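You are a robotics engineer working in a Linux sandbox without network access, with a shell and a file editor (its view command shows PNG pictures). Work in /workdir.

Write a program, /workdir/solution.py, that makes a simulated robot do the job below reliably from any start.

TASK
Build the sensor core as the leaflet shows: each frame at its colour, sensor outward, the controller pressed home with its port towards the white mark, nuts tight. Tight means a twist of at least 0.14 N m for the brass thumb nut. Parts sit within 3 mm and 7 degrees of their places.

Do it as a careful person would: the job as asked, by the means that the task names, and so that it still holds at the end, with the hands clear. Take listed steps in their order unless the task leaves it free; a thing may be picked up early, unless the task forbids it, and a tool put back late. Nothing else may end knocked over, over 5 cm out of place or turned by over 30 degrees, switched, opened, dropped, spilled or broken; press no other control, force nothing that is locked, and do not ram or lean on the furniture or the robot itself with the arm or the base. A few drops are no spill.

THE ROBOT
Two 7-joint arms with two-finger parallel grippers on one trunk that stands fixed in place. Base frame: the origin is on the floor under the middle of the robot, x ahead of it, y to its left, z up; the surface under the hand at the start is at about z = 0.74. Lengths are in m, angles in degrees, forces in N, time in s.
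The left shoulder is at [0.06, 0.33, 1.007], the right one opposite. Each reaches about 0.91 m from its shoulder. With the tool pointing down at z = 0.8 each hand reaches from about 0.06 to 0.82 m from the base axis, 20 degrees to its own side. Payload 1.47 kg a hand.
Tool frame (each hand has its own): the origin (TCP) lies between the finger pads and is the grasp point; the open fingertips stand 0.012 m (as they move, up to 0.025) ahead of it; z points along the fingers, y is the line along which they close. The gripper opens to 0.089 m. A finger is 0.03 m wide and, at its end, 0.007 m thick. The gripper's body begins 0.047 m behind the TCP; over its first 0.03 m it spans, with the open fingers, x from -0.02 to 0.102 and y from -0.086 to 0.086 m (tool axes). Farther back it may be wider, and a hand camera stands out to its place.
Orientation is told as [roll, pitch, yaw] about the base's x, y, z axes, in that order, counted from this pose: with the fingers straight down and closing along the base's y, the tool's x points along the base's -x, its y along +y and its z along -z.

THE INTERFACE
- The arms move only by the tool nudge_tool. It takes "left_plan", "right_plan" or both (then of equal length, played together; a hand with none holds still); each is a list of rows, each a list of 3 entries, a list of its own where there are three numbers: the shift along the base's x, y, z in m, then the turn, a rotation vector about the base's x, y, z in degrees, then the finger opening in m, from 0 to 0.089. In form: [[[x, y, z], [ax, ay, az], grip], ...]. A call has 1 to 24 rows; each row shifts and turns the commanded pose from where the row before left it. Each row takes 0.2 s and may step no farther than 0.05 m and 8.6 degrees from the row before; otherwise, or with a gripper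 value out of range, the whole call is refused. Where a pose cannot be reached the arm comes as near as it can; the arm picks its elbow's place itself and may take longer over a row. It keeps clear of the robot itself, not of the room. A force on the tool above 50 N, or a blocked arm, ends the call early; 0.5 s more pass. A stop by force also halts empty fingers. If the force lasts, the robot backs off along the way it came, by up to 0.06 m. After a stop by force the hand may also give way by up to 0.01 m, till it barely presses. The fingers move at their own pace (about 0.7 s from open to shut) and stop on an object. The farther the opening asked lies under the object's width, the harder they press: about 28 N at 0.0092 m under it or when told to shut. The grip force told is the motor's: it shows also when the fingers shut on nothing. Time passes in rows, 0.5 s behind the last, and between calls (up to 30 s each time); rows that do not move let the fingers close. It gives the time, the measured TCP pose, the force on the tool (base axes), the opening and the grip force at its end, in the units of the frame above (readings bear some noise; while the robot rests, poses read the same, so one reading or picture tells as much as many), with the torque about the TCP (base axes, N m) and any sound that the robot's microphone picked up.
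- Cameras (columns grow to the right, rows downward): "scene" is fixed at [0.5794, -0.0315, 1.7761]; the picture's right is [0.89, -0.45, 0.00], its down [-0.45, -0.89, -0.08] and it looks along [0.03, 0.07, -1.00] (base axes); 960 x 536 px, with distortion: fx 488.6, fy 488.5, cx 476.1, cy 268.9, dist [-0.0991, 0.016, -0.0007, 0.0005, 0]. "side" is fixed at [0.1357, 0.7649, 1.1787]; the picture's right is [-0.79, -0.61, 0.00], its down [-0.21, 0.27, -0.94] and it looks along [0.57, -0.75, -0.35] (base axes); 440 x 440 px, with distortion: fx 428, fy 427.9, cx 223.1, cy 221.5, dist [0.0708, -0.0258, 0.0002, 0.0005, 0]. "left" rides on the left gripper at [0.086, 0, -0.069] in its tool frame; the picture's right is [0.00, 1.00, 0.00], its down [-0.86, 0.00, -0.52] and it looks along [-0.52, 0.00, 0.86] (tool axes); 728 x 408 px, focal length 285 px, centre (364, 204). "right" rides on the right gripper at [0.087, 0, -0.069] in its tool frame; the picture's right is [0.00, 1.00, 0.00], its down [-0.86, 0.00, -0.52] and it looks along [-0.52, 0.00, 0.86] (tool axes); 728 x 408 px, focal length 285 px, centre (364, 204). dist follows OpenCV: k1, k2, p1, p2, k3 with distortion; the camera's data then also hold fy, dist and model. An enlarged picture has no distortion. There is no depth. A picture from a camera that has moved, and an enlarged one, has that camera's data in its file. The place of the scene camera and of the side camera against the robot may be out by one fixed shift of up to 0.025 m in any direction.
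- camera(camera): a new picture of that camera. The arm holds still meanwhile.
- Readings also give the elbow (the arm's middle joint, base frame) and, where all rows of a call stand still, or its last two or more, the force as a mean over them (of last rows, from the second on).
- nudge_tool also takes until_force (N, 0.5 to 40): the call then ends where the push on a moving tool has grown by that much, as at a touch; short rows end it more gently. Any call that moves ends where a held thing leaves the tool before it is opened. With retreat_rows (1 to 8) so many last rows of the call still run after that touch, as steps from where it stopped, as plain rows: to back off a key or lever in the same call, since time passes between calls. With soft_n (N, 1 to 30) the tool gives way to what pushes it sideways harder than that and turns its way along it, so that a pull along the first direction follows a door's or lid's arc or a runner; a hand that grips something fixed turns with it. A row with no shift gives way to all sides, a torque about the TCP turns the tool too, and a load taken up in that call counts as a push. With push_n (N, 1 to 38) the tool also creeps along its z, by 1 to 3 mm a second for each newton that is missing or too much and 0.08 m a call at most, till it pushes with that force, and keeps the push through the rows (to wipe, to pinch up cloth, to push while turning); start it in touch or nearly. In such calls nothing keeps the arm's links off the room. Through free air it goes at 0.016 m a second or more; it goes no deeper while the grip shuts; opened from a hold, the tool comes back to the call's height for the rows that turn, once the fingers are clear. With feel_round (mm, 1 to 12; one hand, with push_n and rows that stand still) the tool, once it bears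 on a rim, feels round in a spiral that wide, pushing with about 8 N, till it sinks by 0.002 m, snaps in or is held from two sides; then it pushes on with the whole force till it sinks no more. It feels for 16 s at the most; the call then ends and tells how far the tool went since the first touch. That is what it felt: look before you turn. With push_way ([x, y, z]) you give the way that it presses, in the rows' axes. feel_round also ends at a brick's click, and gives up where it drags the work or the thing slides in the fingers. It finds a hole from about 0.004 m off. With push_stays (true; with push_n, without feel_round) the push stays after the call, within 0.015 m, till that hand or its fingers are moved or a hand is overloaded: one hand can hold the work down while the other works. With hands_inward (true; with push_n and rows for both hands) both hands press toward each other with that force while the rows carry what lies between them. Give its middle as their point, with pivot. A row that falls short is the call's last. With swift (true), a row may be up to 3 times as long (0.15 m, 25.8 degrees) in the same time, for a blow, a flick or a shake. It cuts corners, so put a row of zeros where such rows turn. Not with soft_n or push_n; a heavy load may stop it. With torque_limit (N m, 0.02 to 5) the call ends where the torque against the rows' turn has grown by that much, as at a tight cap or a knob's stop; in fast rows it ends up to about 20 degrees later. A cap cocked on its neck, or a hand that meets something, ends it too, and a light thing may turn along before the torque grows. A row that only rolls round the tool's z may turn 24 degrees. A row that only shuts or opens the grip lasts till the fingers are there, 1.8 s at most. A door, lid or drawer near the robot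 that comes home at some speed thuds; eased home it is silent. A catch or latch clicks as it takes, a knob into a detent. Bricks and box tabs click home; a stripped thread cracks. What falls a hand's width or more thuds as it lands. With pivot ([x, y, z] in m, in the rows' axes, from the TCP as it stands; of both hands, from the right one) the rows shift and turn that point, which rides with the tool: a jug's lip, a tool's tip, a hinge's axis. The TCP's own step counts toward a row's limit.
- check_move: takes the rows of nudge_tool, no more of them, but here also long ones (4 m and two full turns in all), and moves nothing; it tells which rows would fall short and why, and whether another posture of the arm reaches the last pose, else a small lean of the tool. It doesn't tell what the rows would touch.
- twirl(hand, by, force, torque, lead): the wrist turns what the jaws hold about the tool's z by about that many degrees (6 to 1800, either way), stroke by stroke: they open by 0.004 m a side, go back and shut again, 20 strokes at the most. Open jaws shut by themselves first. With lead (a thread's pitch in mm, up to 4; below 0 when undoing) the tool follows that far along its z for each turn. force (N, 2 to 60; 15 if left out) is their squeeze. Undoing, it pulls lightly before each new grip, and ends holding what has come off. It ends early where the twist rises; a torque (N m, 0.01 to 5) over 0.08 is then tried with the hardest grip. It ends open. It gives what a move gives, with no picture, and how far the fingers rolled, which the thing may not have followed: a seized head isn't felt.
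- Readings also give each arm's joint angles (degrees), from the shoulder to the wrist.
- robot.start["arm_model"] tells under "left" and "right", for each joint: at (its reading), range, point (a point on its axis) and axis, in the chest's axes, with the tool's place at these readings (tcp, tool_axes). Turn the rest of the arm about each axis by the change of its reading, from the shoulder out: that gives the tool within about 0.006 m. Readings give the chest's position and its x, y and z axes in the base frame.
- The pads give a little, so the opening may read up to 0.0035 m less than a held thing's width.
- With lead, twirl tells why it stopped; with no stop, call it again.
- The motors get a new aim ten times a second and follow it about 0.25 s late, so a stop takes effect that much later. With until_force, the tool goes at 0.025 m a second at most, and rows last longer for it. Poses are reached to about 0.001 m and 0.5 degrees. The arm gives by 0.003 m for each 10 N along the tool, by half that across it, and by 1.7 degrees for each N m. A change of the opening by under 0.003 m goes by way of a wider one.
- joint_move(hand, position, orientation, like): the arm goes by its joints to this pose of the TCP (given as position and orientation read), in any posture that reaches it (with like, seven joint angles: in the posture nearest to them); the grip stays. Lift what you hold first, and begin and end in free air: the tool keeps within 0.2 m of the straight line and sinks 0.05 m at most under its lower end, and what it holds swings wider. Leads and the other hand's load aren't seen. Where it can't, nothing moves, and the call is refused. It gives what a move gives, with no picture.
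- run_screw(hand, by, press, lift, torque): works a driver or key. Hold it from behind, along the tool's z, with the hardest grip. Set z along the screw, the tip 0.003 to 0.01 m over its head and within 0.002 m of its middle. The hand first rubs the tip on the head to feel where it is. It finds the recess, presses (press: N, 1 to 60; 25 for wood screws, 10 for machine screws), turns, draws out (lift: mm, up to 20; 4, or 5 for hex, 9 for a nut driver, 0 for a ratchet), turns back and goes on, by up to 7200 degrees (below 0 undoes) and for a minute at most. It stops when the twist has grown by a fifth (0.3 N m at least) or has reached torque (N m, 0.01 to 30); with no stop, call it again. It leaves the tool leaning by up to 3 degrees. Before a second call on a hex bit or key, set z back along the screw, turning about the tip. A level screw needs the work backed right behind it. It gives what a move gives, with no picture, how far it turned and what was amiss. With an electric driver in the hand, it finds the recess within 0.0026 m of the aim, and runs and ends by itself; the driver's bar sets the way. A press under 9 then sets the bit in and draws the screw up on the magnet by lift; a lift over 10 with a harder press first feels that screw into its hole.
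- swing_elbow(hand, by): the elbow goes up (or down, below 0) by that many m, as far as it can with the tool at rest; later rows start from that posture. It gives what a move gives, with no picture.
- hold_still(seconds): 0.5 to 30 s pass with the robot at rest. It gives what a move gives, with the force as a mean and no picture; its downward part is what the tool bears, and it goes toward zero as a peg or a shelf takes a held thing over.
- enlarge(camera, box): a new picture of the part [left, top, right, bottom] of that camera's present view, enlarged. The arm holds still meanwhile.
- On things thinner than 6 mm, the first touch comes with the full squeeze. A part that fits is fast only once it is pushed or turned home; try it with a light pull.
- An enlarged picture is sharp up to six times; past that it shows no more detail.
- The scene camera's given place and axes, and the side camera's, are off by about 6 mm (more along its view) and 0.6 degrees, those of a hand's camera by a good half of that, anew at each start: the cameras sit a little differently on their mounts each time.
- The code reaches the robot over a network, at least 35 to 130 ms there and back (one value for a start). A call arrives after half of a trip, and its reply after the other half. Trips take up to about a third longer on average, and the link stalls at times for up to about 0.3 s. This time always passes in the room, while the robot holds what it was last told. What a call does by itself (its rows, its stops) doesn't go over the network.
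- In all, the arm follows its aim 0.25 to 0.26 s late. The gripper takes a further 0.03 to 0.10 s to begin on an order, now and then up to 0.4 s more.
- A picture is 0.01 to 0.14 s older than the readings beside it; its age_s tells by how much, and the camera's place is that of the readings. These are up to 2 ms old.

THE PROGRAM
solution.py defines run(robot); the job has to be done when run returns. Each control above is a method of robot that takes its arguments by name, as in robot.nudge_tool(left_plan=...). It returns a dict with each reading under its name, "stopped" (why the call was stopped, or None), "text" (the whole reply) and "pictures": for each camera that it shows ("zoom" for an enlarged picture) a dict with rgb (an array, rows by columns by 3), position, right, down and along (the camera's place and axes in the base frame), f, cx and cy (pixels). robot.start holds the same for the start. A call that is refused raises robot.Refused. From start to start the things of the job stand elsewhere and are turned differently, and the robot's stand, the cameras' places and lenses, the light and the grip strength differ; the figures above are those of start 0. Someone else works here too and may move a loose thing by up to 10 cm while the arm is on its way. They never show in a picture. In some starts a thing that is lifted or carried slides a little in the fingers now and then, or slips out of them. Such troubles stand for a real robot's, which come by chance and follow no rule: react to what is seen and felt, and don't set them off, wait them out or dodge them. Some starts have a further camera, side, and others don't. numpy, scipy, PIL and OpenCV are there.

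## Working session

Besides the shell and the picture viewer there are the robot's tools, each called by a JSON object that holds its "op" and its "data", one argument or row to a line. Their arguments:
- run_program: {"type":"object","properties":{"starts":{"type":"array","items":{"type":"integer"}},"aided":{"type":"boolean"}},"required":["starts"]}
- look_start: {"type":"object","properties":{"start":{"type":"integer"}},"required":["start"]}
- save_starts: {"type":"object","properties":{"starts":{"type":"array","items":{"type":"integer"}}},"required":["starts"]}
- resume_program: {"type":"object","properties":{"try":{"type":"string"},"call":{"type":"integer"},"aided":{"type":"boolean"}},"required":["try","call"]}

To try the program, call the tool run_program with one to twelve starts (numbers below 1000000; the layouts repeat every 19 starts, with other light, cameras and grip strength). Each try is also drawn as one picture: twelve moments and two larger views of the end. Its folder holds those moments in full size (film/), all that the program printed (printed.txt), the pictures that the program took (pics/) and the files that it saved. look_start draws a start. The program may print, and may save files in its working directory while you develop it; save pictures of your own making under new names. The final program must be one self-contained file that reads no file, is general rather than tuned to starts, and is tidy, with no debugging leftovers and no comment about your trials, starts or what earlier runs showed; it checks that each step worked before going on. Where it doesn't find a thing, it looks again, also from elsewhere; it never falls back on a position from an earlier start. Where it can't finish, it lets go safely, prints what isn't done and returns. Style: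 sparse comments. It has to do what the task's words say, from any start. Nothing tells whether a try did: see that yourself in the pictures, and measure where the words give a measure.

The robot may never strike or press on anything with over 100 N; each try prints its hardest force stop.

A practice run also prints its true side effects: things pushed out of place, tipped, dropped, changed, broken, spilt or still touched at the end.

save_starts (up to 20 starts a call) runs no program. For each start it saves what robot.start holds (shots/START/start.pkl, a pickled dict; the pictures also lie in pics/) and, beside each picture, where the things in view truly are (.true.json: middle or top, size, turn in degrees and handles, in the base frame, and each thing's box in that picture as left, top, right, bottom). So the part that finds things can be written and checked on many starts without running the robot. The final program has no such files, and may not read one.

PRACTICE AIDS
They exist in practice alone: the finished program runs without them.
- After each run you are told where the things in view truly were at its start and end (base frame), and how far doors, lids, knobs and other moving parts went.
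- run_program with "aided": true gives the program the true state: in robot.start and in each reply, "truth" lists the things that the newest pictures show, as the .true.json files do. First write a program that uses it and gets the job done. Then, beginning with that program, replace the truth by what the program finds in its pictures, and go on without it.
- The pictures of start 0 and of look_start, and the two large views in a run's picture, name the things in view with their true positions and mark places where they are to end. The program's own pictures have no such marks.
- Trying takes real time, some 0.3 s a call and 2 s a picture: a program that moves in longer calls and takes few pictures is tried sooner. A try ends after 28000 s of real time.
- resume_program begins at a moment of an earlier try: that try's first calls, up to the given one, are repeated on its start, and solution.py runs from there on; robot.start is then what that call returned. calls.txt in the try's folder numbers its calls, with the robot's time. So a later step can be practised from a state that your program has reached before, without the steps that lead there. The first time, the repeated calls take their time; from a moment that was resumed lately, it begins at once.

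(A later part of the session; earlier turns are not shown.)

View /workdir/v/a.jpg

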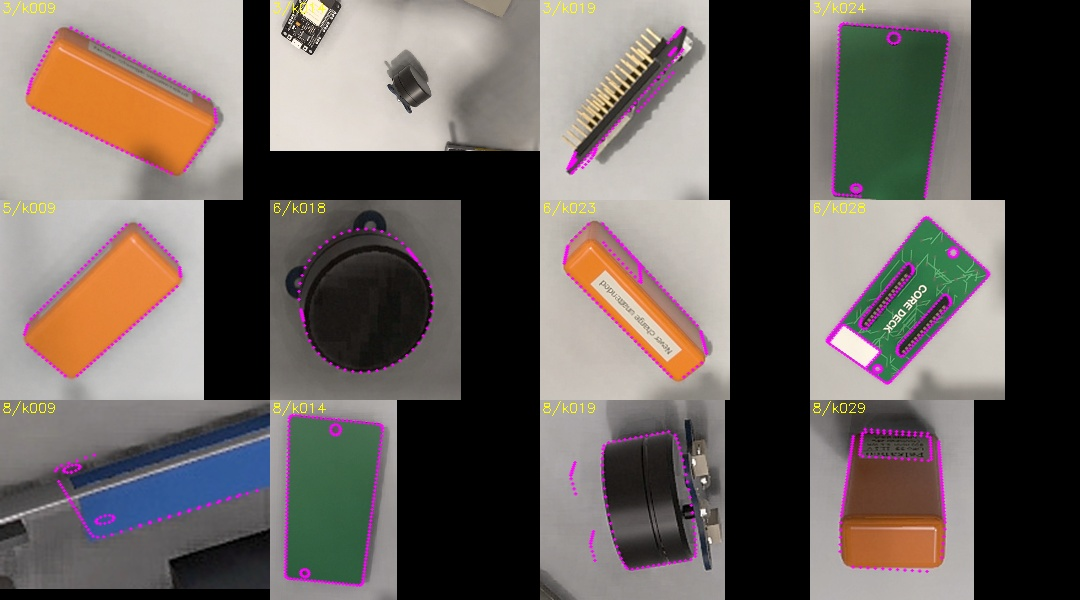

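```bash
cd /workdir && wc -l src/*.py
```

```text
   253 src/a_geom.py
   221 src/b_models.py
   296 src/c_vision.py
   257 src/d_arm.py
   243 src/e_kinds.py
   339 src/f_bench.py
   318 src/g_hands.py
   376 src/h_build.py
  2303 total
```

```bash
cd /workdir && cat src/e_kinds.py
```

```text
# ---------------------------------------------------------------- the kinds of things

@dataclass(frozen=True)
class Pinch:
    """A place to grip, in mm: the fingers close along `across` with their tips `depth` past the centre.

    With no depth, the place is so thin that only the corners of slanting fingers get a hold on it.
    """
    centre: tuple
    across: tuple
    width: float
    depth: float
    cost: float = 0
    slope: float = 0.15

    @property
    def opening(self):
        return (self.width + (14 if self.depth else 9)) * MM

    def held(self, y, z, share=1.0, aside=0.0):
        """The thing's pose in the tool frame, from the tool's y and z in the thing's frame."""
        x = np.cross(y, z)
        lead = z * self.depth * share + x * aside if self.depth else -0.8 * z - 15 * x * np.sign(x[2] * z[2])
        return inv(pose(np.c_[x, y, z], (self.centre + lead) * MM - z * fingertip(self.width * MM)))


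@dataclass(eq=False)
class Kind:
    """A rest is a pose in which the thing can lie on the table.

    It is the same after `period` degrees about its z, and after the half turn `swap` if it has one.
    """
    name: str
    shape: Shape
    period: float
    rests: list
    pinches: tuple = ()
    swap: tuple = None

    def spun(self, T, turn):
        return turned(T, T[:3, :3] @ turn, apply(T, self.shape.middle * (0, 0, self.period != 360)))

    @property
    def stable(self):
        return [rest for rest in self.rests if np.abs(rest[2, :3]).max() > 0.98]

    def tipping(self, rest):
        """From how far off a rest the thing still drops back into it, with a good margin."""
        corners = apply(rest, self.shape.corners)
        return 0.55 * np.degrees(np.arctan2(np.ptp(corners[:, :2], axis=0).min(), np.ptp(corners[:, 2])))

    def tipped(self, T, rest):
        """By how many degrees a pose is off a rest."""
        if self.period == 1:
            return abs(between(T[2, :3], EZ) - between(rest[2, :3], EZ))
        return between(T[2, :3], rest[2, :3])

    def headings(self, rest, step):
        period = self.period if abs(rest[2, 2]) > 0.99 else 360
        return np.linspace(0, period, int(period / step) + 1, endpoint=False)


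@dataclass(eq=False)
class Thing:
    kind: Kind
    T: np.ndarray
    score: float = 0.0
    measured: bool = False
    seated: bool = False
    edges: float = 0.0

    @property
    def body(self):
        return self.kind.shape, self.T

    @property
    def middle(self):
        return apply(self.T, self.kind.shape.middle)

    @property
    def corners(self):
        return apply(self.T, self.kind.shape.corners)


def resting(shape, turn=(0, 0, 0), height=0.0):
    R = rot(turn)
    middle = R @ shape.middle
    return pose(R, (-middle[0], -middle[1], height * MM - (shape.corners @ R[2]).min()))


def kind(name, shape, period, rests, *pinches, swap=None):
    return Kind(name, shape, period, [resting(shape, *rest) for rest in rests], pinches, swap)


def all_round(height, width, depth, step, cost=0):
    return [Pinch((0, 0, height), tuple(towards(a)), width, depth, cost) for a in range(0, 180, step)]


X, Y, Z = (1, 0, 0), (0, 1, 0), (0, 0, 1)
UPRIGHT, RAISED, TOPPLED, FLIPPED = ((0, 0, 0), 0), ((0, 0, 0), 8), ((90, 0, 0), 0), ((180, 0, 0), 0)
ON_SIDE, ON_END = [TOPPLED, ((-90, 0, 0), 0)], [((0, 90, 0), 0), ((0, -90, 0), 0)]
FALLEN = [((tilt, 0, 0), height) for tilt in range(0, 76, 15) for height in (0, 22)]
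BASE = kind("base", base_shape(), 360, [UPRIGHT], Pinch((-38.5, 0, 33), X, 6.8, 9), Pinch((38.5, 0, 33), X, 6.8, 9))
BATTERY = kind("battery", battery_shape(), 360, [UPRIGHT, FLIPPED, *ON_SIDE, *ON_END],
               Pinch((0, 0, 10.5), Y, 27.4, 5), Pinch((0, 0, 10.5), X, 62.4, 5, 20))
MOTOR = kind("motor", motor_shape(), 180, [UPRIGHT, FLIPPED, ON_SIDE[0], ON_END[0]], *all_round(13, 34.8, 6, 90))
DECK = kind("deck", deck_shape(), 360, [((0, 0, 0), 10), UPRIGHT, FLIPPED],
            Pinch((0, 0, 7), Y, 29, 3.5), Pinch((0, 0, 0.8), Y, 44, 3, 8),
            Pinch((0, 12.75, 7), X, 40, 2.5, 15), Pinch((0, -12.75, 7), X, 40, 2.5, 15))
CONTROLLER = kind("controller", controller_shape(), 360, [UPRIGHT, FLIPPED, ((80, 0, 0), 0), ((-80, 0, 0), 0)],
                  Pinch((0, 0, 8.8), Y, 29.1, 4), Pinch((0.2, 0, 9.5), X, 52.2, 4.5, 20))
POSTS = kind("post", post_shape(), 90, [RAISED, UPRIGHT, TOPPLED], *all_round(70, 17.8, 10, 90),
             *all_round(56, 17.8, 10, 90, 30), *all_round(42, 17.8, 10, 90, 60), swap=(180, 0, 0))
TOP_BAR = Pinch((0, 37.3, 0), Z, 2, 10, slope=0.72)
BARS = [Pinch((37.35, 0, 0), X, 8.3, 0), Pinch((-37.35, 0, 0), X, 8.3, 0), Pinch((0, -37.35, 0), Y, 8.3, 0)]
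FRAMES = {colour: kind(f"{colour} frame", frame_shape(colour), 360, [((90, 0, 0), 4.3), *FALLEN, FLIPPED],
                       TOP_BAR, *BARS, swap=(0, 0, 180)) for colour in SIDES}
TOP = kind("top frame", top_shape(), 90, [UPRIGHT], *all_round(19, 22, 9, 45))
NUT = kind("nut", nut_shape(), 1, [UPRIGHT, RAISED, FLIPPED, ((180, 0, 0), 8), ((48, 0, 0), 0), ((132, 0, 0), 0), TOPPLED],
           *all_round(8, 22, 4, 15))
COLLAR = collar_shape()
STAND = kind("stand", stand_shape(), 360, [UPRIGHT])
RACK = kind("rack", rack_shape(), 180, [UPRIGHT])

LEVEL, FREE, LOOSE = (5, 5, 0.01, 0.002, 0.002, 5), (4, 4, 4, 5, 5, 5), (8, 8, 8, 15, 15, 15)
WIDE = 5, 4, 2.5, 1.6, 1, 0.6


def judged(kind, T, views, hiders=(), play=LEVEL, reaches=(1.6, 1.0, 0.6)):
    """The thing as fitted from that pose, scored by its edges and its colours."""
    edges, T = fit(kind.shape, T, views, play, hiders=hiders, reaches=reaches)
    return Thing(kind, T, np.sqrt(edges * max(0.0, tint(kind.shape, T, views, hiders))), edges=edges)


def merit(thing):
    return thing.score * thing.edges


def levelled(thing):
    """The pose without the small tilt that a fit leaves on a thing that rests."""
    for rest in thing.kind.stable:
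        up = thing.T[:3, :3] @ rest[2, :3]
        if between(up, EZ) < np.degrees(0.0009 / thing.kind.shape.radius):
            return turned(thing.T, np.degrees(np.cross(up, EZ)), thing.middle)
    return thing.T


def refined(kind, T, views, span, turns, hiders=(), play=LEVEL, step=0.0015):
    """The best fit near a pose, within a span and over the given turns about the vertical."""
    middle = apply(T, kind.shape.middle)
    poses = [turned(T, EZ * angle, middle) for angle in turns]
    found = sweep(kind.shape, poses, views, grid(span, step), step, hiders, keep=min(3, len(poses)))
    return max((judged(kind, T, views, hiders, play) for _, T in found), key=lambda thing: thing.score)


def search(kind, view, centre, span, rests=None, keep=3, hiders=()):
    """Things of a kind in a picture, the likeliest first."""
    fine, found = np.degrees(0.0025 / kind.shape.radius), []
    seeds = [(score, T, rest) for rest in (kind.rests[:1] if rests is None else rests)
             for score, T in spots(kind.shape, rest, kind.headings(rest, max(6, 1.5 * fine)), view, centre, span, keep)]
    seeds.sort(key=lambda seed: -seed[0])
    for score, T, rest in seeds[:keep + 8]:
        if score > 0.55 * seeds[0][0]:
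            turns = kind.headings(rest, fine)
            if kind.shape.radius > 0.085 or kind.swap and len(turns) > 100:
                turns = np.arange(-6, 7) * fine
            found.append(refined(kind, T, [view], 0.009, turns, hiders))
    return sorted(found, key=lambda thing: -thing.score)


def hunted(thing, views, hiders):
    """A poor fit made better, if that can be done by turns and shifts about all axes from coarse to fine."""
    shape, poses = thing.kind.shape, [thing.T]
    turns, shifts = (np.array(list(product(range(-n, n + 1), repeat=3))) for n in (1, 3))
    for step in np.array([3, 3, 3, 2, 2, 1.2]) * shape.radius / 50:
        poses = [turned(T, turn * np.degrees(2.5 * step / shape.radius), apply(T, shape.middle))
                 for T in poses for turn in turns]
        poses = [T for _, T in sweep(shape, poses, views, shifts * step, step, hiders, 3)]
    return max([thing, *(judged(thing.kind, T, views, hiders, LOOSE, WIDE[2:]) for T in poses)],
               key=lambda option: option.edges * (option.score + 0.2))


def resolved(guess, views, hiders):
    """The thing as several pictures show it, from a guess out of the first; also how well that bears out."""
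    kind, ray = guess.kind, unit(guess.middle - views[0].eye)
    level = refined(kind, guess.T, views, 0.006, [0], hiders)
    free = judged(kind, level.T, views, hiders, FREE)
    if free.edges < 0.5:
        poses = [shifted(guess.T, ray * depth) for depth in np.arange(-0.05, 0.03, 0.004)]
        for _, T in sweep(kind.shape, poses, views, grid(0.004, 0.002), 0.002, hiders, 2):
            free = max(free, judged(kind, T, views, hiders, LOOSE, WIDE), key=merit)
    return merit(level) + merit(free), free


def oriented(thing, views, hiders):
    """The thing the way round that the pictures show, where it looks much the same another way round."""
    kind = thing.kind
    if kind is NUT and abs(thing.T[2, 2]) > 0.5:
        over = turned(thing.T, thing.T[:3, 0] * 180, apply(thing.T, EZ * 7.75 * MM))
        flipped, upright = sorted((thing, judged(kind, over, views, hiders, FREE)), key=lambda nut: nut.T[2, 2])
        return flipped if agreement(COLLAR, flipped.T, views, hiders) > 0.3 else upright
    if kind.period < 360:
        return thing
    if kind not in FRAMES.values():
        return max(thing, refined(kind, kind.spun(thing.T, EZ * 180), views, 0.003, [0], hiders, FREE), key=merit)
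    turns = (0, 90) if abs(thing.T[2, 2]) > 0.3 else (0,)
    poses = [faced(kind, kind.spun(thing.T, EZ * turn), views, hiders, 0) for turn in turns]
    return max((judged(kind, T, views, hiders, FREE) for T in poses), key=lambda option: option.edges)


def faced(kind, T, views, hiders, doubt):
    """A frame's pose with the sensor on the side where the pictures show it, if they leave no doubt."""
    views = [view for view in views if abs(unit(view.eye - T[:3, 3]) @ T[:3, 2]) > 0.22]
    other = kind.spun(T, EY * 180)
    return other if tint(kind.shape, other, views, hiders) > tint(kind.shape, T, views, hiders) + doubt else T


@dataclass(frozen=True, eq=False)
class Step:
    """A part's seat in the core, how far above it the fit begins (mm), and the tool's greatest lean there."""
    kind: Kind
    seat: np.ndarray
    entry: float
    lean: float

    def seats(self):
        return [self.seat @ at(yaw=a) for a in range(0, 360, max(15, int(self.kind.period)))]


RODS = quarters([ROD, ROD])
FOOT = np.array([(x, y, 0.006) for x, y in product(np.linspace(-0.07, 0.07, 15), repeat=2)])
STEPS = [
    Step(BATTERY, at(0, -19, FLOOR), 4.1, 20),
    Step(MOTOR, at(0, 19.5, FLOOR - 0.3), 4.4, 20),
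    Step(DECK, at(0, 0, SUPPORT), 5.7, 16),
    Step(CONTROLLER, at(0, 0, SUPPORT + 3.9), 6.2, 8),
    *(Step(POSTS, at(x, y, FLOOR), ROD_TIP - FLOOR, 25) for x, y in RODS),
    *(Step(FRAMES[colour], at(yaw=SIDES[colour] + 90) @ at(0, -ROD, FLOOR + 42.2) @ pose(rot(EX * 90)), 71.8, 50)
      for colour in ("blue", "green", "red", "yellow")),
    Step(TOP, at(0, 0, FLOOR + POST), ROD_TIP - FLOOR - POST, 20),
    *(Step(NUT, at(x, y, FLOOR + POST + 3), ROD_TIP - FLOOR - POST - 3, 1) for x, y in RODS),
]
```

```bash
cd /workdir && cat src/f_bench.py
```

```text
# ---------------------------------------------------------------- finding things

AREA = (0.58, 0.02), (0.33, 0.55)
WANTED = {BASE: 1, RACK: 1, STAND: 1, TOP: 1, DECK: 1, BATTERY: 1, MOTOR: 1, CONTROLLER: 1, NUT: 4}


def ball(middle, radius):
    return middle + np.vstack([np.eye(3), -np.eye(3)]) * radius


def around(points, margin):
    return np.vstack([points + shift for shift in ball(0, margin)])


class Bench:
    """What lies where, and how the arms get about among it."""

    def __init__(self, robot):
        readings = dict(robot.start)
        self.robot, self.arms = robot, [Arm(robot, readings, name) for name in ("left", "right")]
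        self.things, self.phantoms, self.core, self.scene_shift = [], [], None, np.zeros(3)

    def other(self, arm):
        return self.arms[arm is self.arms[0]]

    def nearest(self, point):
        return min(self.arms, key=lambda arm: norm(arm.shoulder - point))

    def loose(self, kind):
        return [thing for thing in self.things if thing.kind is kind and not thing.seated]

    def near(self, point, reach, *but):
        return [thing.body for thing in self.things
                if thing not in but and norm(thing.middle - point) < reach + thing.kind.shape.radius]

    def clearance(self, points, *but):
        """How near the points come to any thing, up to 30 mm."""
        least = 0.03
        for thing in self.things:
            close = points[np.linalg.norm(points - thing.middle, axis=1) < thing.kind.shape.radius + least]
            if thing not in but and len(close):
                least = min(least, thing.kind.shape.gap(apply(inv(thing.T), close)))
        return least

    def ceiling(self, *but):
        """The height at which one passes over everything that is not in a hand."""
        but = (*but, *(arm.load for arm in self.arms))
        return max([TABLE + ROD_TIP * MM, *(t.corners[:, 2].max() for t in self.things if t not in but)]) + 0.022

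    def above_all(self, arm, T):
        """The pose raised till the hand and its load pass over everything."""
        points = apply(T, arm.hand[0].corners)
        if arm.load:
            points = np.vstack([points, apply(T @ arm.held, arm.load.kind.shape.corners)])
        return lifted(T, max(0, self.ceiling() - points[:, 2].min()))

    def rise(self, arm):
        top = self.above_all(arm, arm.aim)
        if top[2, 3] - arm.aim[2, 3] > 0.003:
            arm.move(top, step=0.02 if arm.load else 0.035)
            self.check_hold(arm)

    def cross(self, arm, goal, splits=3):
        """Goes by the joints, in halves where the hand would sag or the elbow would near the wall."""
        now, angles = arm.read("joint angles"), arm.posture(goal)
        if angles is None:
            return arm.move(goal)
        path = np.linspace(now, angles, 11)
        sags = [self.above_all(arm, T)[2, 3] - T[2, 3] for T in (arm.linkage.forward(a)[0] for a in path)]
        rooms = [arm.elbow_room(a) for a in path]
        if splits and (max(sags) > sags[0] + 0.007 or min(rooms) < min(rooms[0], rooms[-1], 0.003) - 0.001):
            line = [arm.aim, *arm.line(arm.aim, goal, 0.005)]
            half = self.above_all(arm, line[len(line) // 2])
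            return self.cross(arm, half, splits - 1) or self.cross(arm, goal, splits - 1)
        return arm.swing(goal, angles)

    def travel(self, arm, goal):
        """Up, across and carefully down."""
        self.rise(arm)
        over = self.above_all(arm, goal)
        stopped = self.cross(arm, over)
        if not stopped and over[2, 3] - goal[2, 3] > 0.003:
            stopped = arm.move(goal, step=0.01, until_force=8)
        shift, turn = arm.miss(goal, np.zeros(3))
        if stopped or norm(shift) > 0.012 or norm(turn) > 3:
            note("short", shift * 1e3, turn, arm.read("joint angles"), arm.wrist(goal), arm.stretch(goal), stopped)  #dbg
            arm.aim = arm.T
            self.check_hold(arm)
            raise Trouble(f"the {arm.name} hand did not get there")

    def check_hold(self, arm):
        """Keeps track of the held thing; one that has gone is looked for under the last stretch of its way."""
        thing = arm.load
        if thing and arm.holds:
            thing.T = arm.T @ arm.held
        elif thing:
            thing.T = shifted(thing.T, (arm.T @ arm.held - thing.T)[:3, 3] / 2)
            thing.measured, thing.score, arm.load = False, 1.0, None
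            if not self.on_core(thing):
                thing.T = lifted(thing.T, TABLE - thing.corners[:, 2].min())
            raise Trouble(f"the {thing.kind.name} slipped out of the fingers")

    def on_core(self, thing):
        return self.core is not None and np.abs(apply(inv(self.core.T), thing.middle)[:2]).max() < 0.06

    def park(self, arm):
        if not arm.parked:
            self.travel(arm, arm.home)

    def stances(self, arm, point, wrists, distance, slant, **style):
        """The poses, with these windings of the wrist, from which the arm can look at the point."""
        for more, wrist in product((0, 12, 24), wrists):
            T = stance(point, heading(arm.shoulder - point) + arm.side * wrist, distance, slant + more, **style)
            if arm.reaches(T) and arm.reaches(self.above_all(arm, T)):
                yield self.above_all(arm, T)

    def look(self, arm, point, wrists, distance, slant, zoom=None, **style):
        T = next(self.stances(arm, point, wrists, distance, slant, **style), None)
        if T is None:
            T = next(self.stances(arm, point, range(35, 320, 15), distance + 0.08, slant + 6), None)
        if T is None:
            raise Trouble(f"the {arm.name} hand cannot look there")
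        self.park(self.other(arm))
        self.travel(arm, T)
        return arm.view(zoom)

    def overview(self):
        for arm in self.arms:
            self.park(arm)
        picture = self.robot.start["pictures"]["scene"]
        whole = View(picture, shifted(camera_pose(picture), self.scene_shift))
        tiles = []
        for (x0, x1), (y0, y1) in product(((0.24, 0.62), (0.53, 0.91)), ((-0.56, -0.12), (-0.2, 0.24), (0.16, 0.6))):
            box = zoom_box(whole.project(np.c_[rect(x0, x1, y0, y1), [TABLE] * 4]), whole.size)
            tiles.append(self.robot.enlarge(camera="scene", box=box)["pictures"]["zoom"])
        keep("overview", tiles=tiles)  #dbg
        return stitched(tiles, whole.camera)

    def lookouts(self):
        """Views of the whole table: from above, and then from either hand."""
        yield self.overview(), *AREA
        for wrists, x, y in product(((50, 70), (300, 280)), (0.44, 0.68), (-0.12, -0.34, 0.12, 0.36)):
            point = np.array([x, y, TABLE])
            yield self.look(self.nearest(point), point, wrists, 0.36, 22, ball(point, 0.17)), point[:2], 0.17

    def is_new(self, thing, *but):
        """Whether a sighting is neither a thing that is known already nor a part of one."""
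        for other in self.things + self.phantoms:
            if other in but:
                continue
            if other.kind is thing.kind and norm(other.middle - thing.middle) < 0.016:
                return False
            shape = other.kind.shape
            inside = np.abs(apply(inv(other.T), thing.middle) - shape.middle) < shape.corners.max(0) - shape.middle
            if other in self.things and not other.measured and other.kind is not STAND and inside[:2].all():
                return False
        return True

    def notice(self, kind, view, centre, span, rests=None):
        missing = WANTED.get(kind, 4 if kind is POSTS else 1) - sum(thing.kind is kind for thing in self.things)
        for thing in search(kind, view, centre, span, rests, keep=2 * missing + 2) if missing else ():
            if missing and thing.score > 0.4 and self.is_new(thing) and not self.on_core(thing):
                note("noticed", thing)  #dbg
                self.things.append(thing)
                missing -= 1

    def review(self, view, point, *but):
        """Corrects the places of the things near a point that were only seen from afar."""
        for thing in self.things:
            if not thing.measured and thing not in but and norm(thing.middle - point) < 0.13 + thing.kind.shape.radius:
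                better = refined(thing.kind, thing.T, [view], 0.015, (-2, 0, 2), self.near(thing.middle, 0.06, thing))
                if better.score > 0.5:
                    thing.T, thing.measured = better.T, True

    def aspects(self, arm, thing):
        """Windings of the wrist for two looks at a thing, and their slant; a frame is never seen edge-on."""
        if thing.kind not in FRAMES.values() or abs(thing.T[2, 2]) > 0.7:
            return (55, 40, 75), (140, 120, 300, 312), 24
        first = 30 + (arm.side * (heading(thing.T[:3, 2]) + 45 - heading(arm.shoulder - thing.middle)) - 30) % 90
        return (first, first + 12, first - 12), (first + 90, first + 75, (first + 270) % 360, first + 180), 44

    def guesses(self, thing, view):
        """Where a picture shows that the thing may be: where it was, under that, or somewhere near."""
        kind, point = thing.kind, thing.middle
        hiders = self.near(point, 0.2, thing)
        turns = [a + b for a in (0, 180)[:1 + (kind.period == 360)] for b in (-4, 0, 4)]
        falls = np.arange(0, thing.corners[:, 2].min() - TABLE, 0.02) if self.on_core(thing) else []
        known = [refined(kind, lifted(thing.T, -fall), [view], 0.02, turns, hiders) for fall in (0, *falls[1:])]
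        found = search(kind, view, point, 0.02, kind.rests, 1, hiders) if kind is NUT else []
        if max(guess.score for guess in known + found) < (0.55 if thing.score < 1 else 0.75):
            found += search(kind, view, point, 0.13, kind.rests, 3, hiders)
        guesses = known + [guess for guess in found if not self.on_core(guess)]
        return sorted((g for g in guesses if g.score > 0.25 and self.is_new(g, thing)), key=lambda g: -g.score)

    def locate(self, thing):
        """Measures a thing from two sides, also if it has moved or fallen; tells whether it is there."""
        arm = self.nearest(thing.middle)
        wrists, _, slant = self.aspects(arm, thing)
        wide = self.look(arm, thing.middle, wrists, 0.3, slant, ball(thing.middle, thing.kind.shape.radius + 0.11))
        self.review(wide, thing.middle, thing)
        guesses = self.guesses(thing, wide)
        snap("wide", [wide], guesses[:1], [thing])  #dbg
        if not guesses:
            return False
        middle, (_, wrists, slant) = guesses[0].middle, self.aspects(arm, guesses[0])
        close = self.look(arm, middle, wrists, 0.26, slant, around(guesses[0].corners, 0.02))
        views, hiders = [wide, close], self.near(middle, 0.1, thing)
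        _, best = max((resolved(guess, views, hiders) for guess in guesses[:8] if norm(guess.middle - middle) < 0.03),
                      key=FIRST)
        best = oriented(hunted(best, views, hiders) if best.edges < 0.5 else best, views, hiders)
        note("located", best, "from", guesses[:3], "was", thing)  #dbg
        snap("close", views, [best])  #dbg
        if best.score < (0.3 if best.edges > 0.65 else 0.45):
            return False
        thing.T, thing.score, thing.measured = levelled(best), best.score, True
        return True

    def find(self, kind):
        """A loose thing of that kind, measured from close by; one that is on the core comes first."""
        lookouts = self.lookouts()
        while True:
            for thing in sorted(self.loose(kind), key=lambda t: (not self.on_core(t), -t.score)):
                if self.locate(thing):
                    return thing
                self.things.remove(thing)
                self.phantoms.append(thing)
            lookout = next(lookouts, None)
            if lookout is None:
                doubts, self.phantoms = self.phantoms, []
                raise (Trouble if doubts else Lost)(f"the {kind.name} is nowhere to be seen")
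            self.notice(kind, *lookout, kind.rests)

    def move_core(self, T):
        back = inv(self.core.T)
        for thing in self.things:
            if thing.seated and thing is not self.core:
                thing.T = T @ back @ thing.T
        self.core.T = pose(rz(heading(T[:3, 0])), (*T[:2, 3], TABLE))

    def assembly(self):
        """The core as it stands, as one kind of thing; the frames have too much play to go by."""
        shape, back = Shape(), inv(self.core.T)
        shape.marks = BASE.shape.marks
        for thing in self.things:
            if thing.seated:
                edges = len(shape.rows)
                shape.include(thing.kind.shape, back @ thing.T)
                if thing.kind not in (BASE, POSTS, TOP):
                    del shape.rows[edges:]
        return Kind("base", shape, 360, [np.eye(4)])

    def find_core(self, arm):
        """Looks for the core where it stood, and all over the table if it is gone."""
        kind, middle = self.assembly(), self.core.middle - EZ * 0.025
        wide = self.look(arm, middle, (55, 40), 0.36, 22, ball(middle, 0.2))
        guesses = [refined(kind, self.core.T, [wide], 0.035, (-3, 0, 3), step=0.002)]
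        lookouts = chain([(wide, middle[:2], 0.14)], self.lookouts())
        while max(guess.score for guess in guesses) < 0.5:
            lookout = next(lookouts, None)
            if lookout is None:
                raise Lost("the base is nowhere to be seen")
            guesses += search(kind, *lookout)
        self.move_core(max(guesses, key=lambda guess: guess.score).T)
        self.core.measured = True
        note("core found", self.core, [g.score for g in guesses])  #dbg

    def calibrate(self, arm):
        """Finds how the hand's camera really sits, and where the base really is."""
        self.find_core(arm)
        middle, views = self.core.middle - EZ * 0.025, []
        for wrist, distance, slant, off_axis, aside in ((45, 0.27, 14, 24, 22), (95, 0.36, 38, 22, -18),
                                                        (160, 0.27, 12, 12, 0), (230, 0.3, 20, 26, 20),
                                                        (280, 0.28, 30, 12, -22), (310, 0.38, 36, 24, 0)):
            wrists = [wrist + (a if wrist > 180 else -a) for a in (0, 20, 40, 60, 80)] + [50, 305]
            views.append(self.look(arm, middle, wrists, distance, slant, around(self.core.corners, 0.008),
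                                   off_axis=off_axis, aside=aside))
        change, T = calibrate(BASE.shape, self.core.T, views)
        scores = [agreement(BASE.shape, T, [view]) for view in views]
        note("calibrated", arm.name, change, T, np.round(scores, 2))  #dbg
        snap("calib", views, [Thing(BASE, T)])  #dbg
        if min(scores) < 0.45:
            raise Trouble(f"the {arm.name} camera does not agree with itself")
        arm.mount = arm.mount @ change
        self.move_core(T)

    def survey(self):
        """Finds the base and all that is in plain sight."""
        for view, centre, span in self.lookouts():
            for kind in WANTED:
                self.notice(kind, view, centre, span)
            if all(self.loose(kind) for kind in (BASE, STAND, RACK)):
                break
        else:
            raise Lost("the base, the posts or the frames are nowhere to be seen")
        (self.core,), (stand,), (rack,) = (self.loose(kind) for kind in (BASE, STAND, RACK))
        self.core.seated = self.core.measured = True
        self.things += [Thing(POSTS, stand.T @ at(24, y, 8), 0.6) for y in (72, 24, -24, -72)]
        slots = [rack.T @ at(0, y, 45.8) @ pose(rot(EX * 90)) for y in SLOTS]
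        self.things += [Thing(kind, T, 0.6) for kind, T in zip(FRAMES.values(), slots)]
        snap("survey", [view], self.things)  #dbg

    def align_scene(self, seen):
        """Corrects what the fixed camera showed by the base's true place, and learns how far the table goes."""
        shift = (self.core.T - seen)[:3, 3] * (1, 1, 0)
        if norm(shift) < 0.035:
            self.scene_shift = shift
            for thing in self.things:
                if thing is not self.core:
                    thing.T = shifted(thing.T, shift)
        right = self.arms[1]
        right.wall = min(right.wall, *(thing.middle[1] - 0.15 for thing in self.things if thing.score >= 0.6))

    def sort_frames(self):
        """Tells which frame stands in which slot of the rack."""
        frames = [thing for thing in self.things if thing.kind in FRAMES.values()]
        (rack,) = self.loose(RACK)
        middle = np.mean([frame.middle for frame in frames], 0)
        views = [self.look(self.nearest(middle), middle, wrists, 0.34, 36, ball(middle, 0.12))
                 for wrists in ((45, 60), (110, 90, 300))]
        found = refined(RACK, rack.T, views, 0.02, (-2, 0, 2), [frame.body for frame in frames])
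        if found.score < 0.4:
            found = max([found, *search(RACK, views[0], middle[:2], 0.13)], key=lambda thing: thing.score)
        note("rack", found)  #dbg
        back = inv(rack.T)
        for thing in (rack, *frames):
            thing.T, thing.measured = found.T @ back @ thing.T, True
        tints = []
        for frame in frames:
            hiders = self.near(middle, 0.1, frame)
            poses = [frame.T, turned(frame.T, EZ * 180, frame.middle)]
            (_, T), = sweep(frame.kind.shape, poses, views, grid(0.006, 0.001), 0.001, hiders, 1)
            frame.T = fit(frame.kind.shape, T, views, FREE, hiders=hiders)[1]
            tints.append({kind: tint(kind.shape, frame.T, views, hiders) for kind in FRAMES.values()})
        order = max(permutations(FRAMES.values()), key=lambda kinds: sum(t[k] for t, k in zip(tints, kinds)))
        for frame, kind in zip(frames, order):
            frame.kind = kind
        note("frames", frames, [np.round(list(t.values()), 2) for t in tints])  #dbg
        snap("frames", views, [*frames, rack])  #dbg
```

```bash
cd /workdir && cat src/g_hands.py
```

```text
# ---------------------------------------------------------------- handling things

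RELEASE = 8 * MM
LEANS = (0, *(sign * lean for lean in (5, 10, 15, 21, 28, 36, 45, 60) for sign in (1, -1)))
STILL = np.zeros(3)


@dataclass(eq=False)
class Grasp:
    """`held` is the thing's pose in the tool frame."""
    arm: Arm
    pinch: Pinch
    held: np.ndarray
    cost: float = 0


def hold_of(arm):
    return Grasp(arm, arm.pinch, arm.held)


def hand_points(T, opening):
    points = apply(T, hand_shape(round(min(opening, OPEN) / MM)).skin)
    return points[points[:, 2] < TABLE + 0.16]


def lowest(T, pinch):
    """The height over the table of the hand's lowest corner."""
    return apply(T, hand_shape(round(pinch.width)).corners)[:, 2].min() - TABLE


def strain(arm, T):
    return 40 * max(0, arm.stretch(T) - 0.4)


class Handler(Bench):
    """Picks things up and puts them down."""

    def __init__(self, robot):
        super().__init__(robot)
        self.tried = []

    def grasps(self, thing):
        """The ways in which a hand can reach round the thing as it lies, the plainest first."""
        up, height, ways = thing.T[2, :3], self.ceiling(thing) - thing.corners[:, 2].min(), []
        for pinch in thing.kind.pinches:
            slope = abs(up @ pinch.across)
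            places = list(product((1, 0.55, 0, -0.35), (0, 5, -5, 10, -10))) if pinch.depth else [(1, 0)]
            if slope < pinch.slope:
                ways += [(abs(lean) + 40 * (1 - share) + 2 * abs(aside) + pinch.cost + 60 * max(0, slope - 0.15),
                          pinch, flip * np.array(pinch.across), lean, share, aside)
                         for flip, lean, (share, aside) in product((1, -1), LEANS, places)]
        for cost, pinch, y, lean, share, aside in sorted(ways, key=FIRST):
            z = rot(y * lean) @ unit(y * (y @ up) - up)
            held = pinch.held(y, z, share, aside)
            T = thing.T @ inv(held)
            if lowest(T, pinch) > 0.0015 if pinch.depth else 0.6 < abs(z[2]) < 0.95:
                yield from (Grasp(arm, pinch, held, cost) for arm in self.arms if arm.works(T, height))

    def room(self, thing, grasp):
        """The open hand's distance from the other things, or -1 if it would be on the thing itself."""
        points = hand_points(thing.T @ inv(grasp.held), grasp.pinch.opening)
        if thing.kind.shape.gap(apply(inv(thing.T), points)) < 0.001:
            return -1
        return self.clearance(points, thing)

    def target(self, grasp, thing, step):
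        """The cost of the best of the part's like seats for a hand that holds it so, and that seat; or None."""
        arm, pinch, held, shape = grasp.arm, grasp.pinch, grasp.held, thing.kind.shape
        home = self.core.T @ step.seat
        lean = lean_of(home @ inv(held))
        if lean > step.lean + 1 or not pinch.depth or lowest(home @ inv(held), pinch) < 0.0125:
            return None
        if thing.kind is NUT and norm(apply(held, shape.middle)[:2]) > 0.003:
            return None
        height = max(step.entry * MM + 0.016, self.ceiling(thing) - apply(home, shape.corners)[:, 2].min())
        poses = [(seat, self.core.T @ seat @ inv(held)) for seat in step.seats()]
        options = [(2 * lean + abs(arm.wrist(T) - 170) / 30 + strain(arm, T), seat, T)
                   for seat, T in poses if arm.works(T, height)]
        for cost, seat, T in sorted(options, key=FIRST):
            if self.clearance(hand_points(T, pinch.width * MM + RELEASE), thing) > 0.001 and arm.suits(T):
                return cost, seat
        return None

    def passing(self, grasp, thing, step):
        """How a frame held by its side goes over to the other hand: the cost, its pose and the new grasp; or None."""
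        giver, taker, options = grasp.arm, self.other(grasp.arm), []
        for flip in () if grasp.pinch.depth else (1, -1):
            taken = Grasp(taker, TOP_BAR, TOP_BAR.held(flip * EZ, -EY))
            onward, a, b = self.target(taken, thing, step), grasp.held[2, :3], taken.held[2, :3]
            if onward is None or not 70 < between(a, b) < 125:
                continue
            along, up = unit(a - b), -unit(a + b)
            for x, y, turn in product((0.45, 0.55), (0, 0.1, -0.1), range(-60, 61, 20)):
                T = pose(rz(turn - 90 * giver.side) @ [along, np.cross(up, along), up], (x, y, TABLE + 0.21))
                hands = [(way.arm, T @ inv(way.held)) for way in (grasp, taken)]
                ours, theirs = (apply(P, [-0.1 * EZ, LENS]) for _, P in hands)
                apart = np.linalg.norm(ours[:, None] - theirs, axis=-1).min()
                if apart > 0.16 and all(arm.reaches(P) and arm.reaches(backed(P, 0.1)) for arm, P in hands):
                    cost = sum(abs(arm.wrist(P) - 180) / 30 + strain(arm, P) for arm, P in hands)
                    options.append((onward[0] + cost + abs(turn) / 5 + 300 * max(0, 0.22 - apart), T, taken, hands))
        return next((option[:3] for option in sorted(options, key=FIRST)
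                     if all(arm.suits(P) and arm.suits(backed(P, 0.1)) for arm, P in option[3])), None)

    def laying(self, grasp, thing, step=None):
        """The best way to lay down a thing held so: the cost, and the tool's pose over the origin."""
        kind, held, options = thing.kind, grasp.held, []
        upright = np.degrees(np.arctan2(*(held[:3, :3] @ kind.rests[0][2, :3])[[0, 2]] * (1, -1)))
        for lean in (*np.outer([*range(-45, 71, 5), np.clip(upright, -45, 70)], EY), EX * 60, EX * -60):
            T = pose(rot(lean) @ DOWN)
            part = T @ held
            low = apply(part, kind.shape.corners)[:, 2].min()
            fall = max(0, low + 0.0015 - TABLE - lowest(T, grasp.pinch))
            off, rest = min(((kind.tipped(part, rest), rest) for rest in kind.stable), key=FIRST)
            cost = norm(lean) / 2 + abs(lean[0]) + 2 * off + 8000 * fall + 3 * kind.tipped(rest, kind.rests[0])
            options.append((cost + 1000 * (fall > 0.004 or off > kind.tipping(rest) - 2),
                            shifted(T, (*-apply(part, kind.shape.middle)[:2], TABLE + fall - low))))
        return min(options, key=FIRST)

    def choose(self, thing, step, detours=True):
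        """A grasp that takes the thing to its seat, or else to the other hand or to where it can be gripped anew."""
        kind, best = thing.kind, (np.inf, None, thing.T)
        poses = [thing.T, kind.spun(thing.T, kind.swap)] if kind.swap else [thing.T]
        ways = [(0, self.target), (60, self.passing), (100, self.laying)]
        for (detour, way), T in product(ways if detours else ways[:1], poses):
            thing.T = T
            for grasp in takewhile(lambda grasp: grasp.cost + detour < best[0], self.grasps(thing)):
                onward = way(grasp, thing, step)
                if onward is None:
                    continue
                hand = T @ inv(grasp.held)
                cost = grasp.cost + detour + onward[0] + strain(grasp.arm, hand)
                cost += 25 * sum(np.abs(grasp.held - held).max() < 0.1 for held in self.tried)
                if cost < best[0] and (room := self.room(thing, grasp)) > 0.0015 and grasp.arm.suits(hand):
                    best = min(best, (cost + 4000 * max(0, 0.008 - room), grasp, T), key=FIRST)
        _, grasp, thing.T = best
        if grasp is None:
            raise Trouble(f"the {kind.name} cannot be gripped where it lies")
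        note("grasp", grasp.arm.name, round(best[0]), grasp.cost, grasp.pinch, thing.T @ inv(grasp.held))  #dbg
        return grasp

    def approach(self, thing, grasp):
        self.rise(grasp.arm)
        grasp.arm.fingers(grasp.pinch.opening)
        self.travel(grasp.arm, self.above_all(grasp.arm, backed(thing.T @ inv(grasp.held), 0.05)))

    def pick(self, thing, grasp):
        self.park(self.other(grasp.arm))
        self.approach(thing, grasp)
        view = grasp.arm.view(around(thing.corners, 0.008))
        score, T = fit(thing.kind.shape, thing.T, [view], (1, 1, 0.01, 0.01, 0.01, 0.5),
                       hiders=self.near(thing.middle, 0.1, thing))
        note("before pick", score, (T - thing.T)[:3, 3] * 1e3)  #dbg
        snap("pick", [view], [Thing(thing.kind, T)])  #dbg
        if score < (0.18 if grasp.pinch is TOP_BAR else 0.3):
            raise Trouble(f"the {thing.kind.name} is no longer where it was")
        thing.T = T
        self.grip(thing, grasp)

    def grip(self, thing, grasp):
        """Brings the open fingers round the thing and closes them."""
        arm, pinch = grasp.arm, grasp.pinch
        self.tried.append(grasp.held)
        goal, tips = thing.T @ inv(grasp.held), EZ * fingertip(pinch.width * MM)
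        out = way_out(goal)
        over = min(0.03, (thing.corners @ out).max() + 0.006 - (apply(goal, arm.hand[0].corners) @ out).min())
        stopped = arm.move(backed(goal, over), step=0.01, until_force=8)
        if not stopped:
            arm.settle(backed(goal, over), tips, 0.001)
            stopped = arm.steer(*arm.miss(backed(goal, 0.001), tips), tips, int(over / 0.003) + 1, until_force=6)
        if stopped and arm.miss(goal, tips)[0] @ out < -0.002:
            raise Trouble(f"the fingers met something beside the {thing.kind.name}")
        arm.settle(goal, tips)
        for _ in range(0 if pinch.depth else 6):
            if arm.force @ out < 2.5:
                arm.steer(-MM * out, STILL, tips)
        note("at grasp", *arm.miss(goal, tips), arm.force)  #dbg
        arm.fingers(0)
        note("gripped", arm.gap * 1e3, arm.force)  #dbg
        if not -0.0045 < arm.gap - pinch.width * MM < 0.003 or arm.gap < 0.0006:
            raise Trouble(f"the fingers did not close on the {thing.kind.name}")
        held = inv(arm.T) @ thing.T
        across, centre = held[:3, :3] @ pinch.across, apply(held, np.array(pinch.centre) * MM)
        held = turned(held, np.degrees(np.cross(across, EY * np.sign(across[1]))), centre)
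        arm.load, arm.pinch, arm.held = thing, pinch, shifted(held, -EY * centre[1])

    def lift(self, arm, height=0.025):
        """Lifts the held thing; a nut that its thread has caught must not take the core along."""
        for _ in range(6 if arm.load.kind is NUT and self.on_core(arm.load) else 0):
            arm.move(lifted(arm.aim, 0.002))
            if arm.force[2] < -3:
                raise Trouble("the nut is caught on its rod")
        stopped = arm.move(lifted(arm.aim, height), step=0.005, until_force=25)
        note("lifted", arm.gap * 1e3, arm.force)  #dbg
        self.check_hold(arm)
        if stopped:
            raise Trouble(f"the {arm.load.kind.name} does not come free")

    def release(self, arm):
        arm.load.T = arm.T @ arm.held
        arm.load = None
        self.withdraw(arm, arm.pinch.width * MM + RELEASE)

    def withdraw(self, arm, opening):
        arm.fingers(opening)
        arm.move(backed(arm.aim, 0.03), step=0.008)
        self.rise(arm)

    def lower(self, arm, goal):
        """Brings a held thing from just over the table down on to it and lets go."""
        self.check_hold(arm)
        arm.settle(lifted(goal, 0.015), within=0.0015)
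        if not arm.steer(-EZ * 0.018, STILL, STILL, 12, until_force=4):
            arm.steer(-EZ * 0.004, STILL, STILL, 3, until_force=4)
        note("laid", *arm.miss(goal, np.zeros(3)), arm.force)  #dbg
        self.release(arm)

    def set_down(self, arm):
        """Lays the held thing on a free spot that both hands reach."""
        self.park(self.other(arm))
        thing, options = arm.load, []
        _, laying = self.laying(hold_of(arm), thing)
        for x, y in product(np.arange(0.36, 0.68, 0.02), np.arange(-0.36, 0.37, 0.02)):
            spot = np.array([x, y, TABLE + 0.005])
            room = self.clearance(spot + grid(thing.kind.shape.radius + 0.02, 0.008), thing)
            if room > 0.004:
                far = max(norm(other.shoulder - spot) for other in self.arms)
                options.append((0.5 * norm(spot - thing.middle) + 3 * max(0, far - 0.66) - 6 * room, x, y))
        for _, x, y in sorted(options)[:80]:
            azimuth = heading((x, y, 0) - arm.shoulder)
            for wrist in (90, 60, 120, 270, 240, 300, 180, 35):
                T = pose(rz(azimuth + arm.side * wrist), (x, y, 0)) @ laying
                if arm.works(T, 0.14) and self.clearance(hand_points(T, arm.pinch.opening), thing) > 0.012 and arm.suits(T):
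                    self.travel(arm, lifted(T, 0.015))
                    return self.lower(arm, T)
        raise Trouble(f"there is no room to lay the {thing.kind.name} down")

    def pass_over(self, giver, T, grasp):
        """Holds the thing out in that pose for the other hand to take."""
        thing, taker = giver.load, grasp.arm
        self.park(taker)
        self.travel(giver, T @ inv(giver.held))
        self.check_hold(giver)
        self.travel(taker, backed(thing.T @ inv(grasp.held), 0.1))
        views = [arm.view(around(thing.corners, 0.02), self.other(arm).hand) for arm in (giver, taker)]
        self.check_hold(giver)
        seen = judged(thing.kind, thing.T, views[:1], (), LOOSE, WIDE)
        seen = judged(thing.kind, hunted(seen, views[:1], ()).T, views, (), FREE, (1, 0.6))
        note("to pass", seen, seen.edges, "was", thing)  #dbg
        snap("pass", views, [seen])  #dbg
        if seen.edges < 0.5:
            raise Trouble(f"the {thing.kind.name} cannot be made out in the fingers")
        thing.T, giver.held = seen.T, inv(giver.T) @ seen.T
        taker.fingers(grasp.pinch.opening)
        self.grip(thing, grasp)
        giver.load = None
        giver.fingers(giver.pinch.opening)
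        giver.move(backed(giver.aim, 0.1), step=0.015)
        self.park(giver)

    def regrip(self, arm, step):
        passing = self.passing(hold_of(arm), arm.load, step)
        return self.pass_over(arm, *passing[1:]) if passing else self.set_down(arm)

    def core_site(self):
        """Where the base should stand for the hands to build on it; None if it does well where it is."""
        core = self.core
        posts = np.array([post.middle for post in self.loose(POSTS)])
        frames = [(step.seat, list(takewhile(lambda grasp: grasp.cost < 16, self.grasps(frame))))
                  for step in STEPS if step.kind in FRAMES.values() for frame in self.loose(step.kind)]

        def distant(T):
            rods = apply(T, np.c_[RODS, [0] * 4] * MM)
            able = [a for a in self.arms if np.linalg.norm((rods - a.shoulder)[:, :2], axis=1).max() < 0.675]
            served = any(np.linalg.norm((posts - a.shoulder)[:, :2], axis=1).max() < 0.69 for a in able)
            return 0.12 * (2 - len(able)) + (not served)

        def awkward(T):
            return sum(not any(g.arm.works(T @ at(yaw=turn) @ seat @ inv(g.held), 0.11) for g in grasps)
                       for seat, grasps in frames for turn in (-12, 0, 12)) / 3

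        best, options = (distant(core.T) + awkward(core.T), None), []
        for x, y, turn in product(np.arange(0.38, 0.62, 0.01), np.arange(-0.2, 0.21, 0.01), range(-45, 46, 15)):
            T = pose(rz(turn) @ core.T[:3, :3], (x, y, TABLE))
            options.append((distant(T) + 0.3 * norm(T[:3, 3] - core.T[:3, 3]) + abs(turn) / 4000 + 0.02, T))
        for cost, T in sorted(options, key=FIRST):
            if cost >= best[0]:
                break
            room = self.clearance(apply(T, FOOT), core)
            cost += 3 * (0.03 - room)
            if room > 0.008 and cost < best[0]:
                best = min(best, (cost + awkward(T), T), key=FIRST)
        note("core to", best)  #dbg
        return best[1]

    def place_core(self, arm):
        """Brings the base to where the hands can build on it, close over the table if the way is free."""
        core = self.core
        if not core.measured:
            self.find_core(arm)
        site = self.core_site()
        if site is None:
            return
        grasps = (grasp for hand in (arm, self.other(arm)) for grasp in self.grasps(core) if grasp.arm is hand
                  and hand.works(site @ inv(grasp.held), 0.13) and self.room(core, grasp) > 0.002)
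        grasp = next(grasps, None)
        if grasp is None:
            raise Trouble("the base cannot be gripped where it stands")
        arm, core.measured = grasp.arm, False
        self.pick(core, grasp)
        self.lift(arm, 0.015)
        goal = site @ inv(arm.held)
        way = [np.vstack([hand_points(T, arm.gap), apply(lifted(T, -0.015) @ arm.held, FOOT)])
               for T in arm.line(arm.aim, lifted(goal, 0.015), 0.01)]
        if min(self.clearance(points, core) for points in way) < 0.004 or arm.move(lifted(goal, 0.015), step=0.015):
            self.check_hold(arm)
            self.travel(arm, lifted(goal, 0.015))
        self.lower(arm, goal)
```

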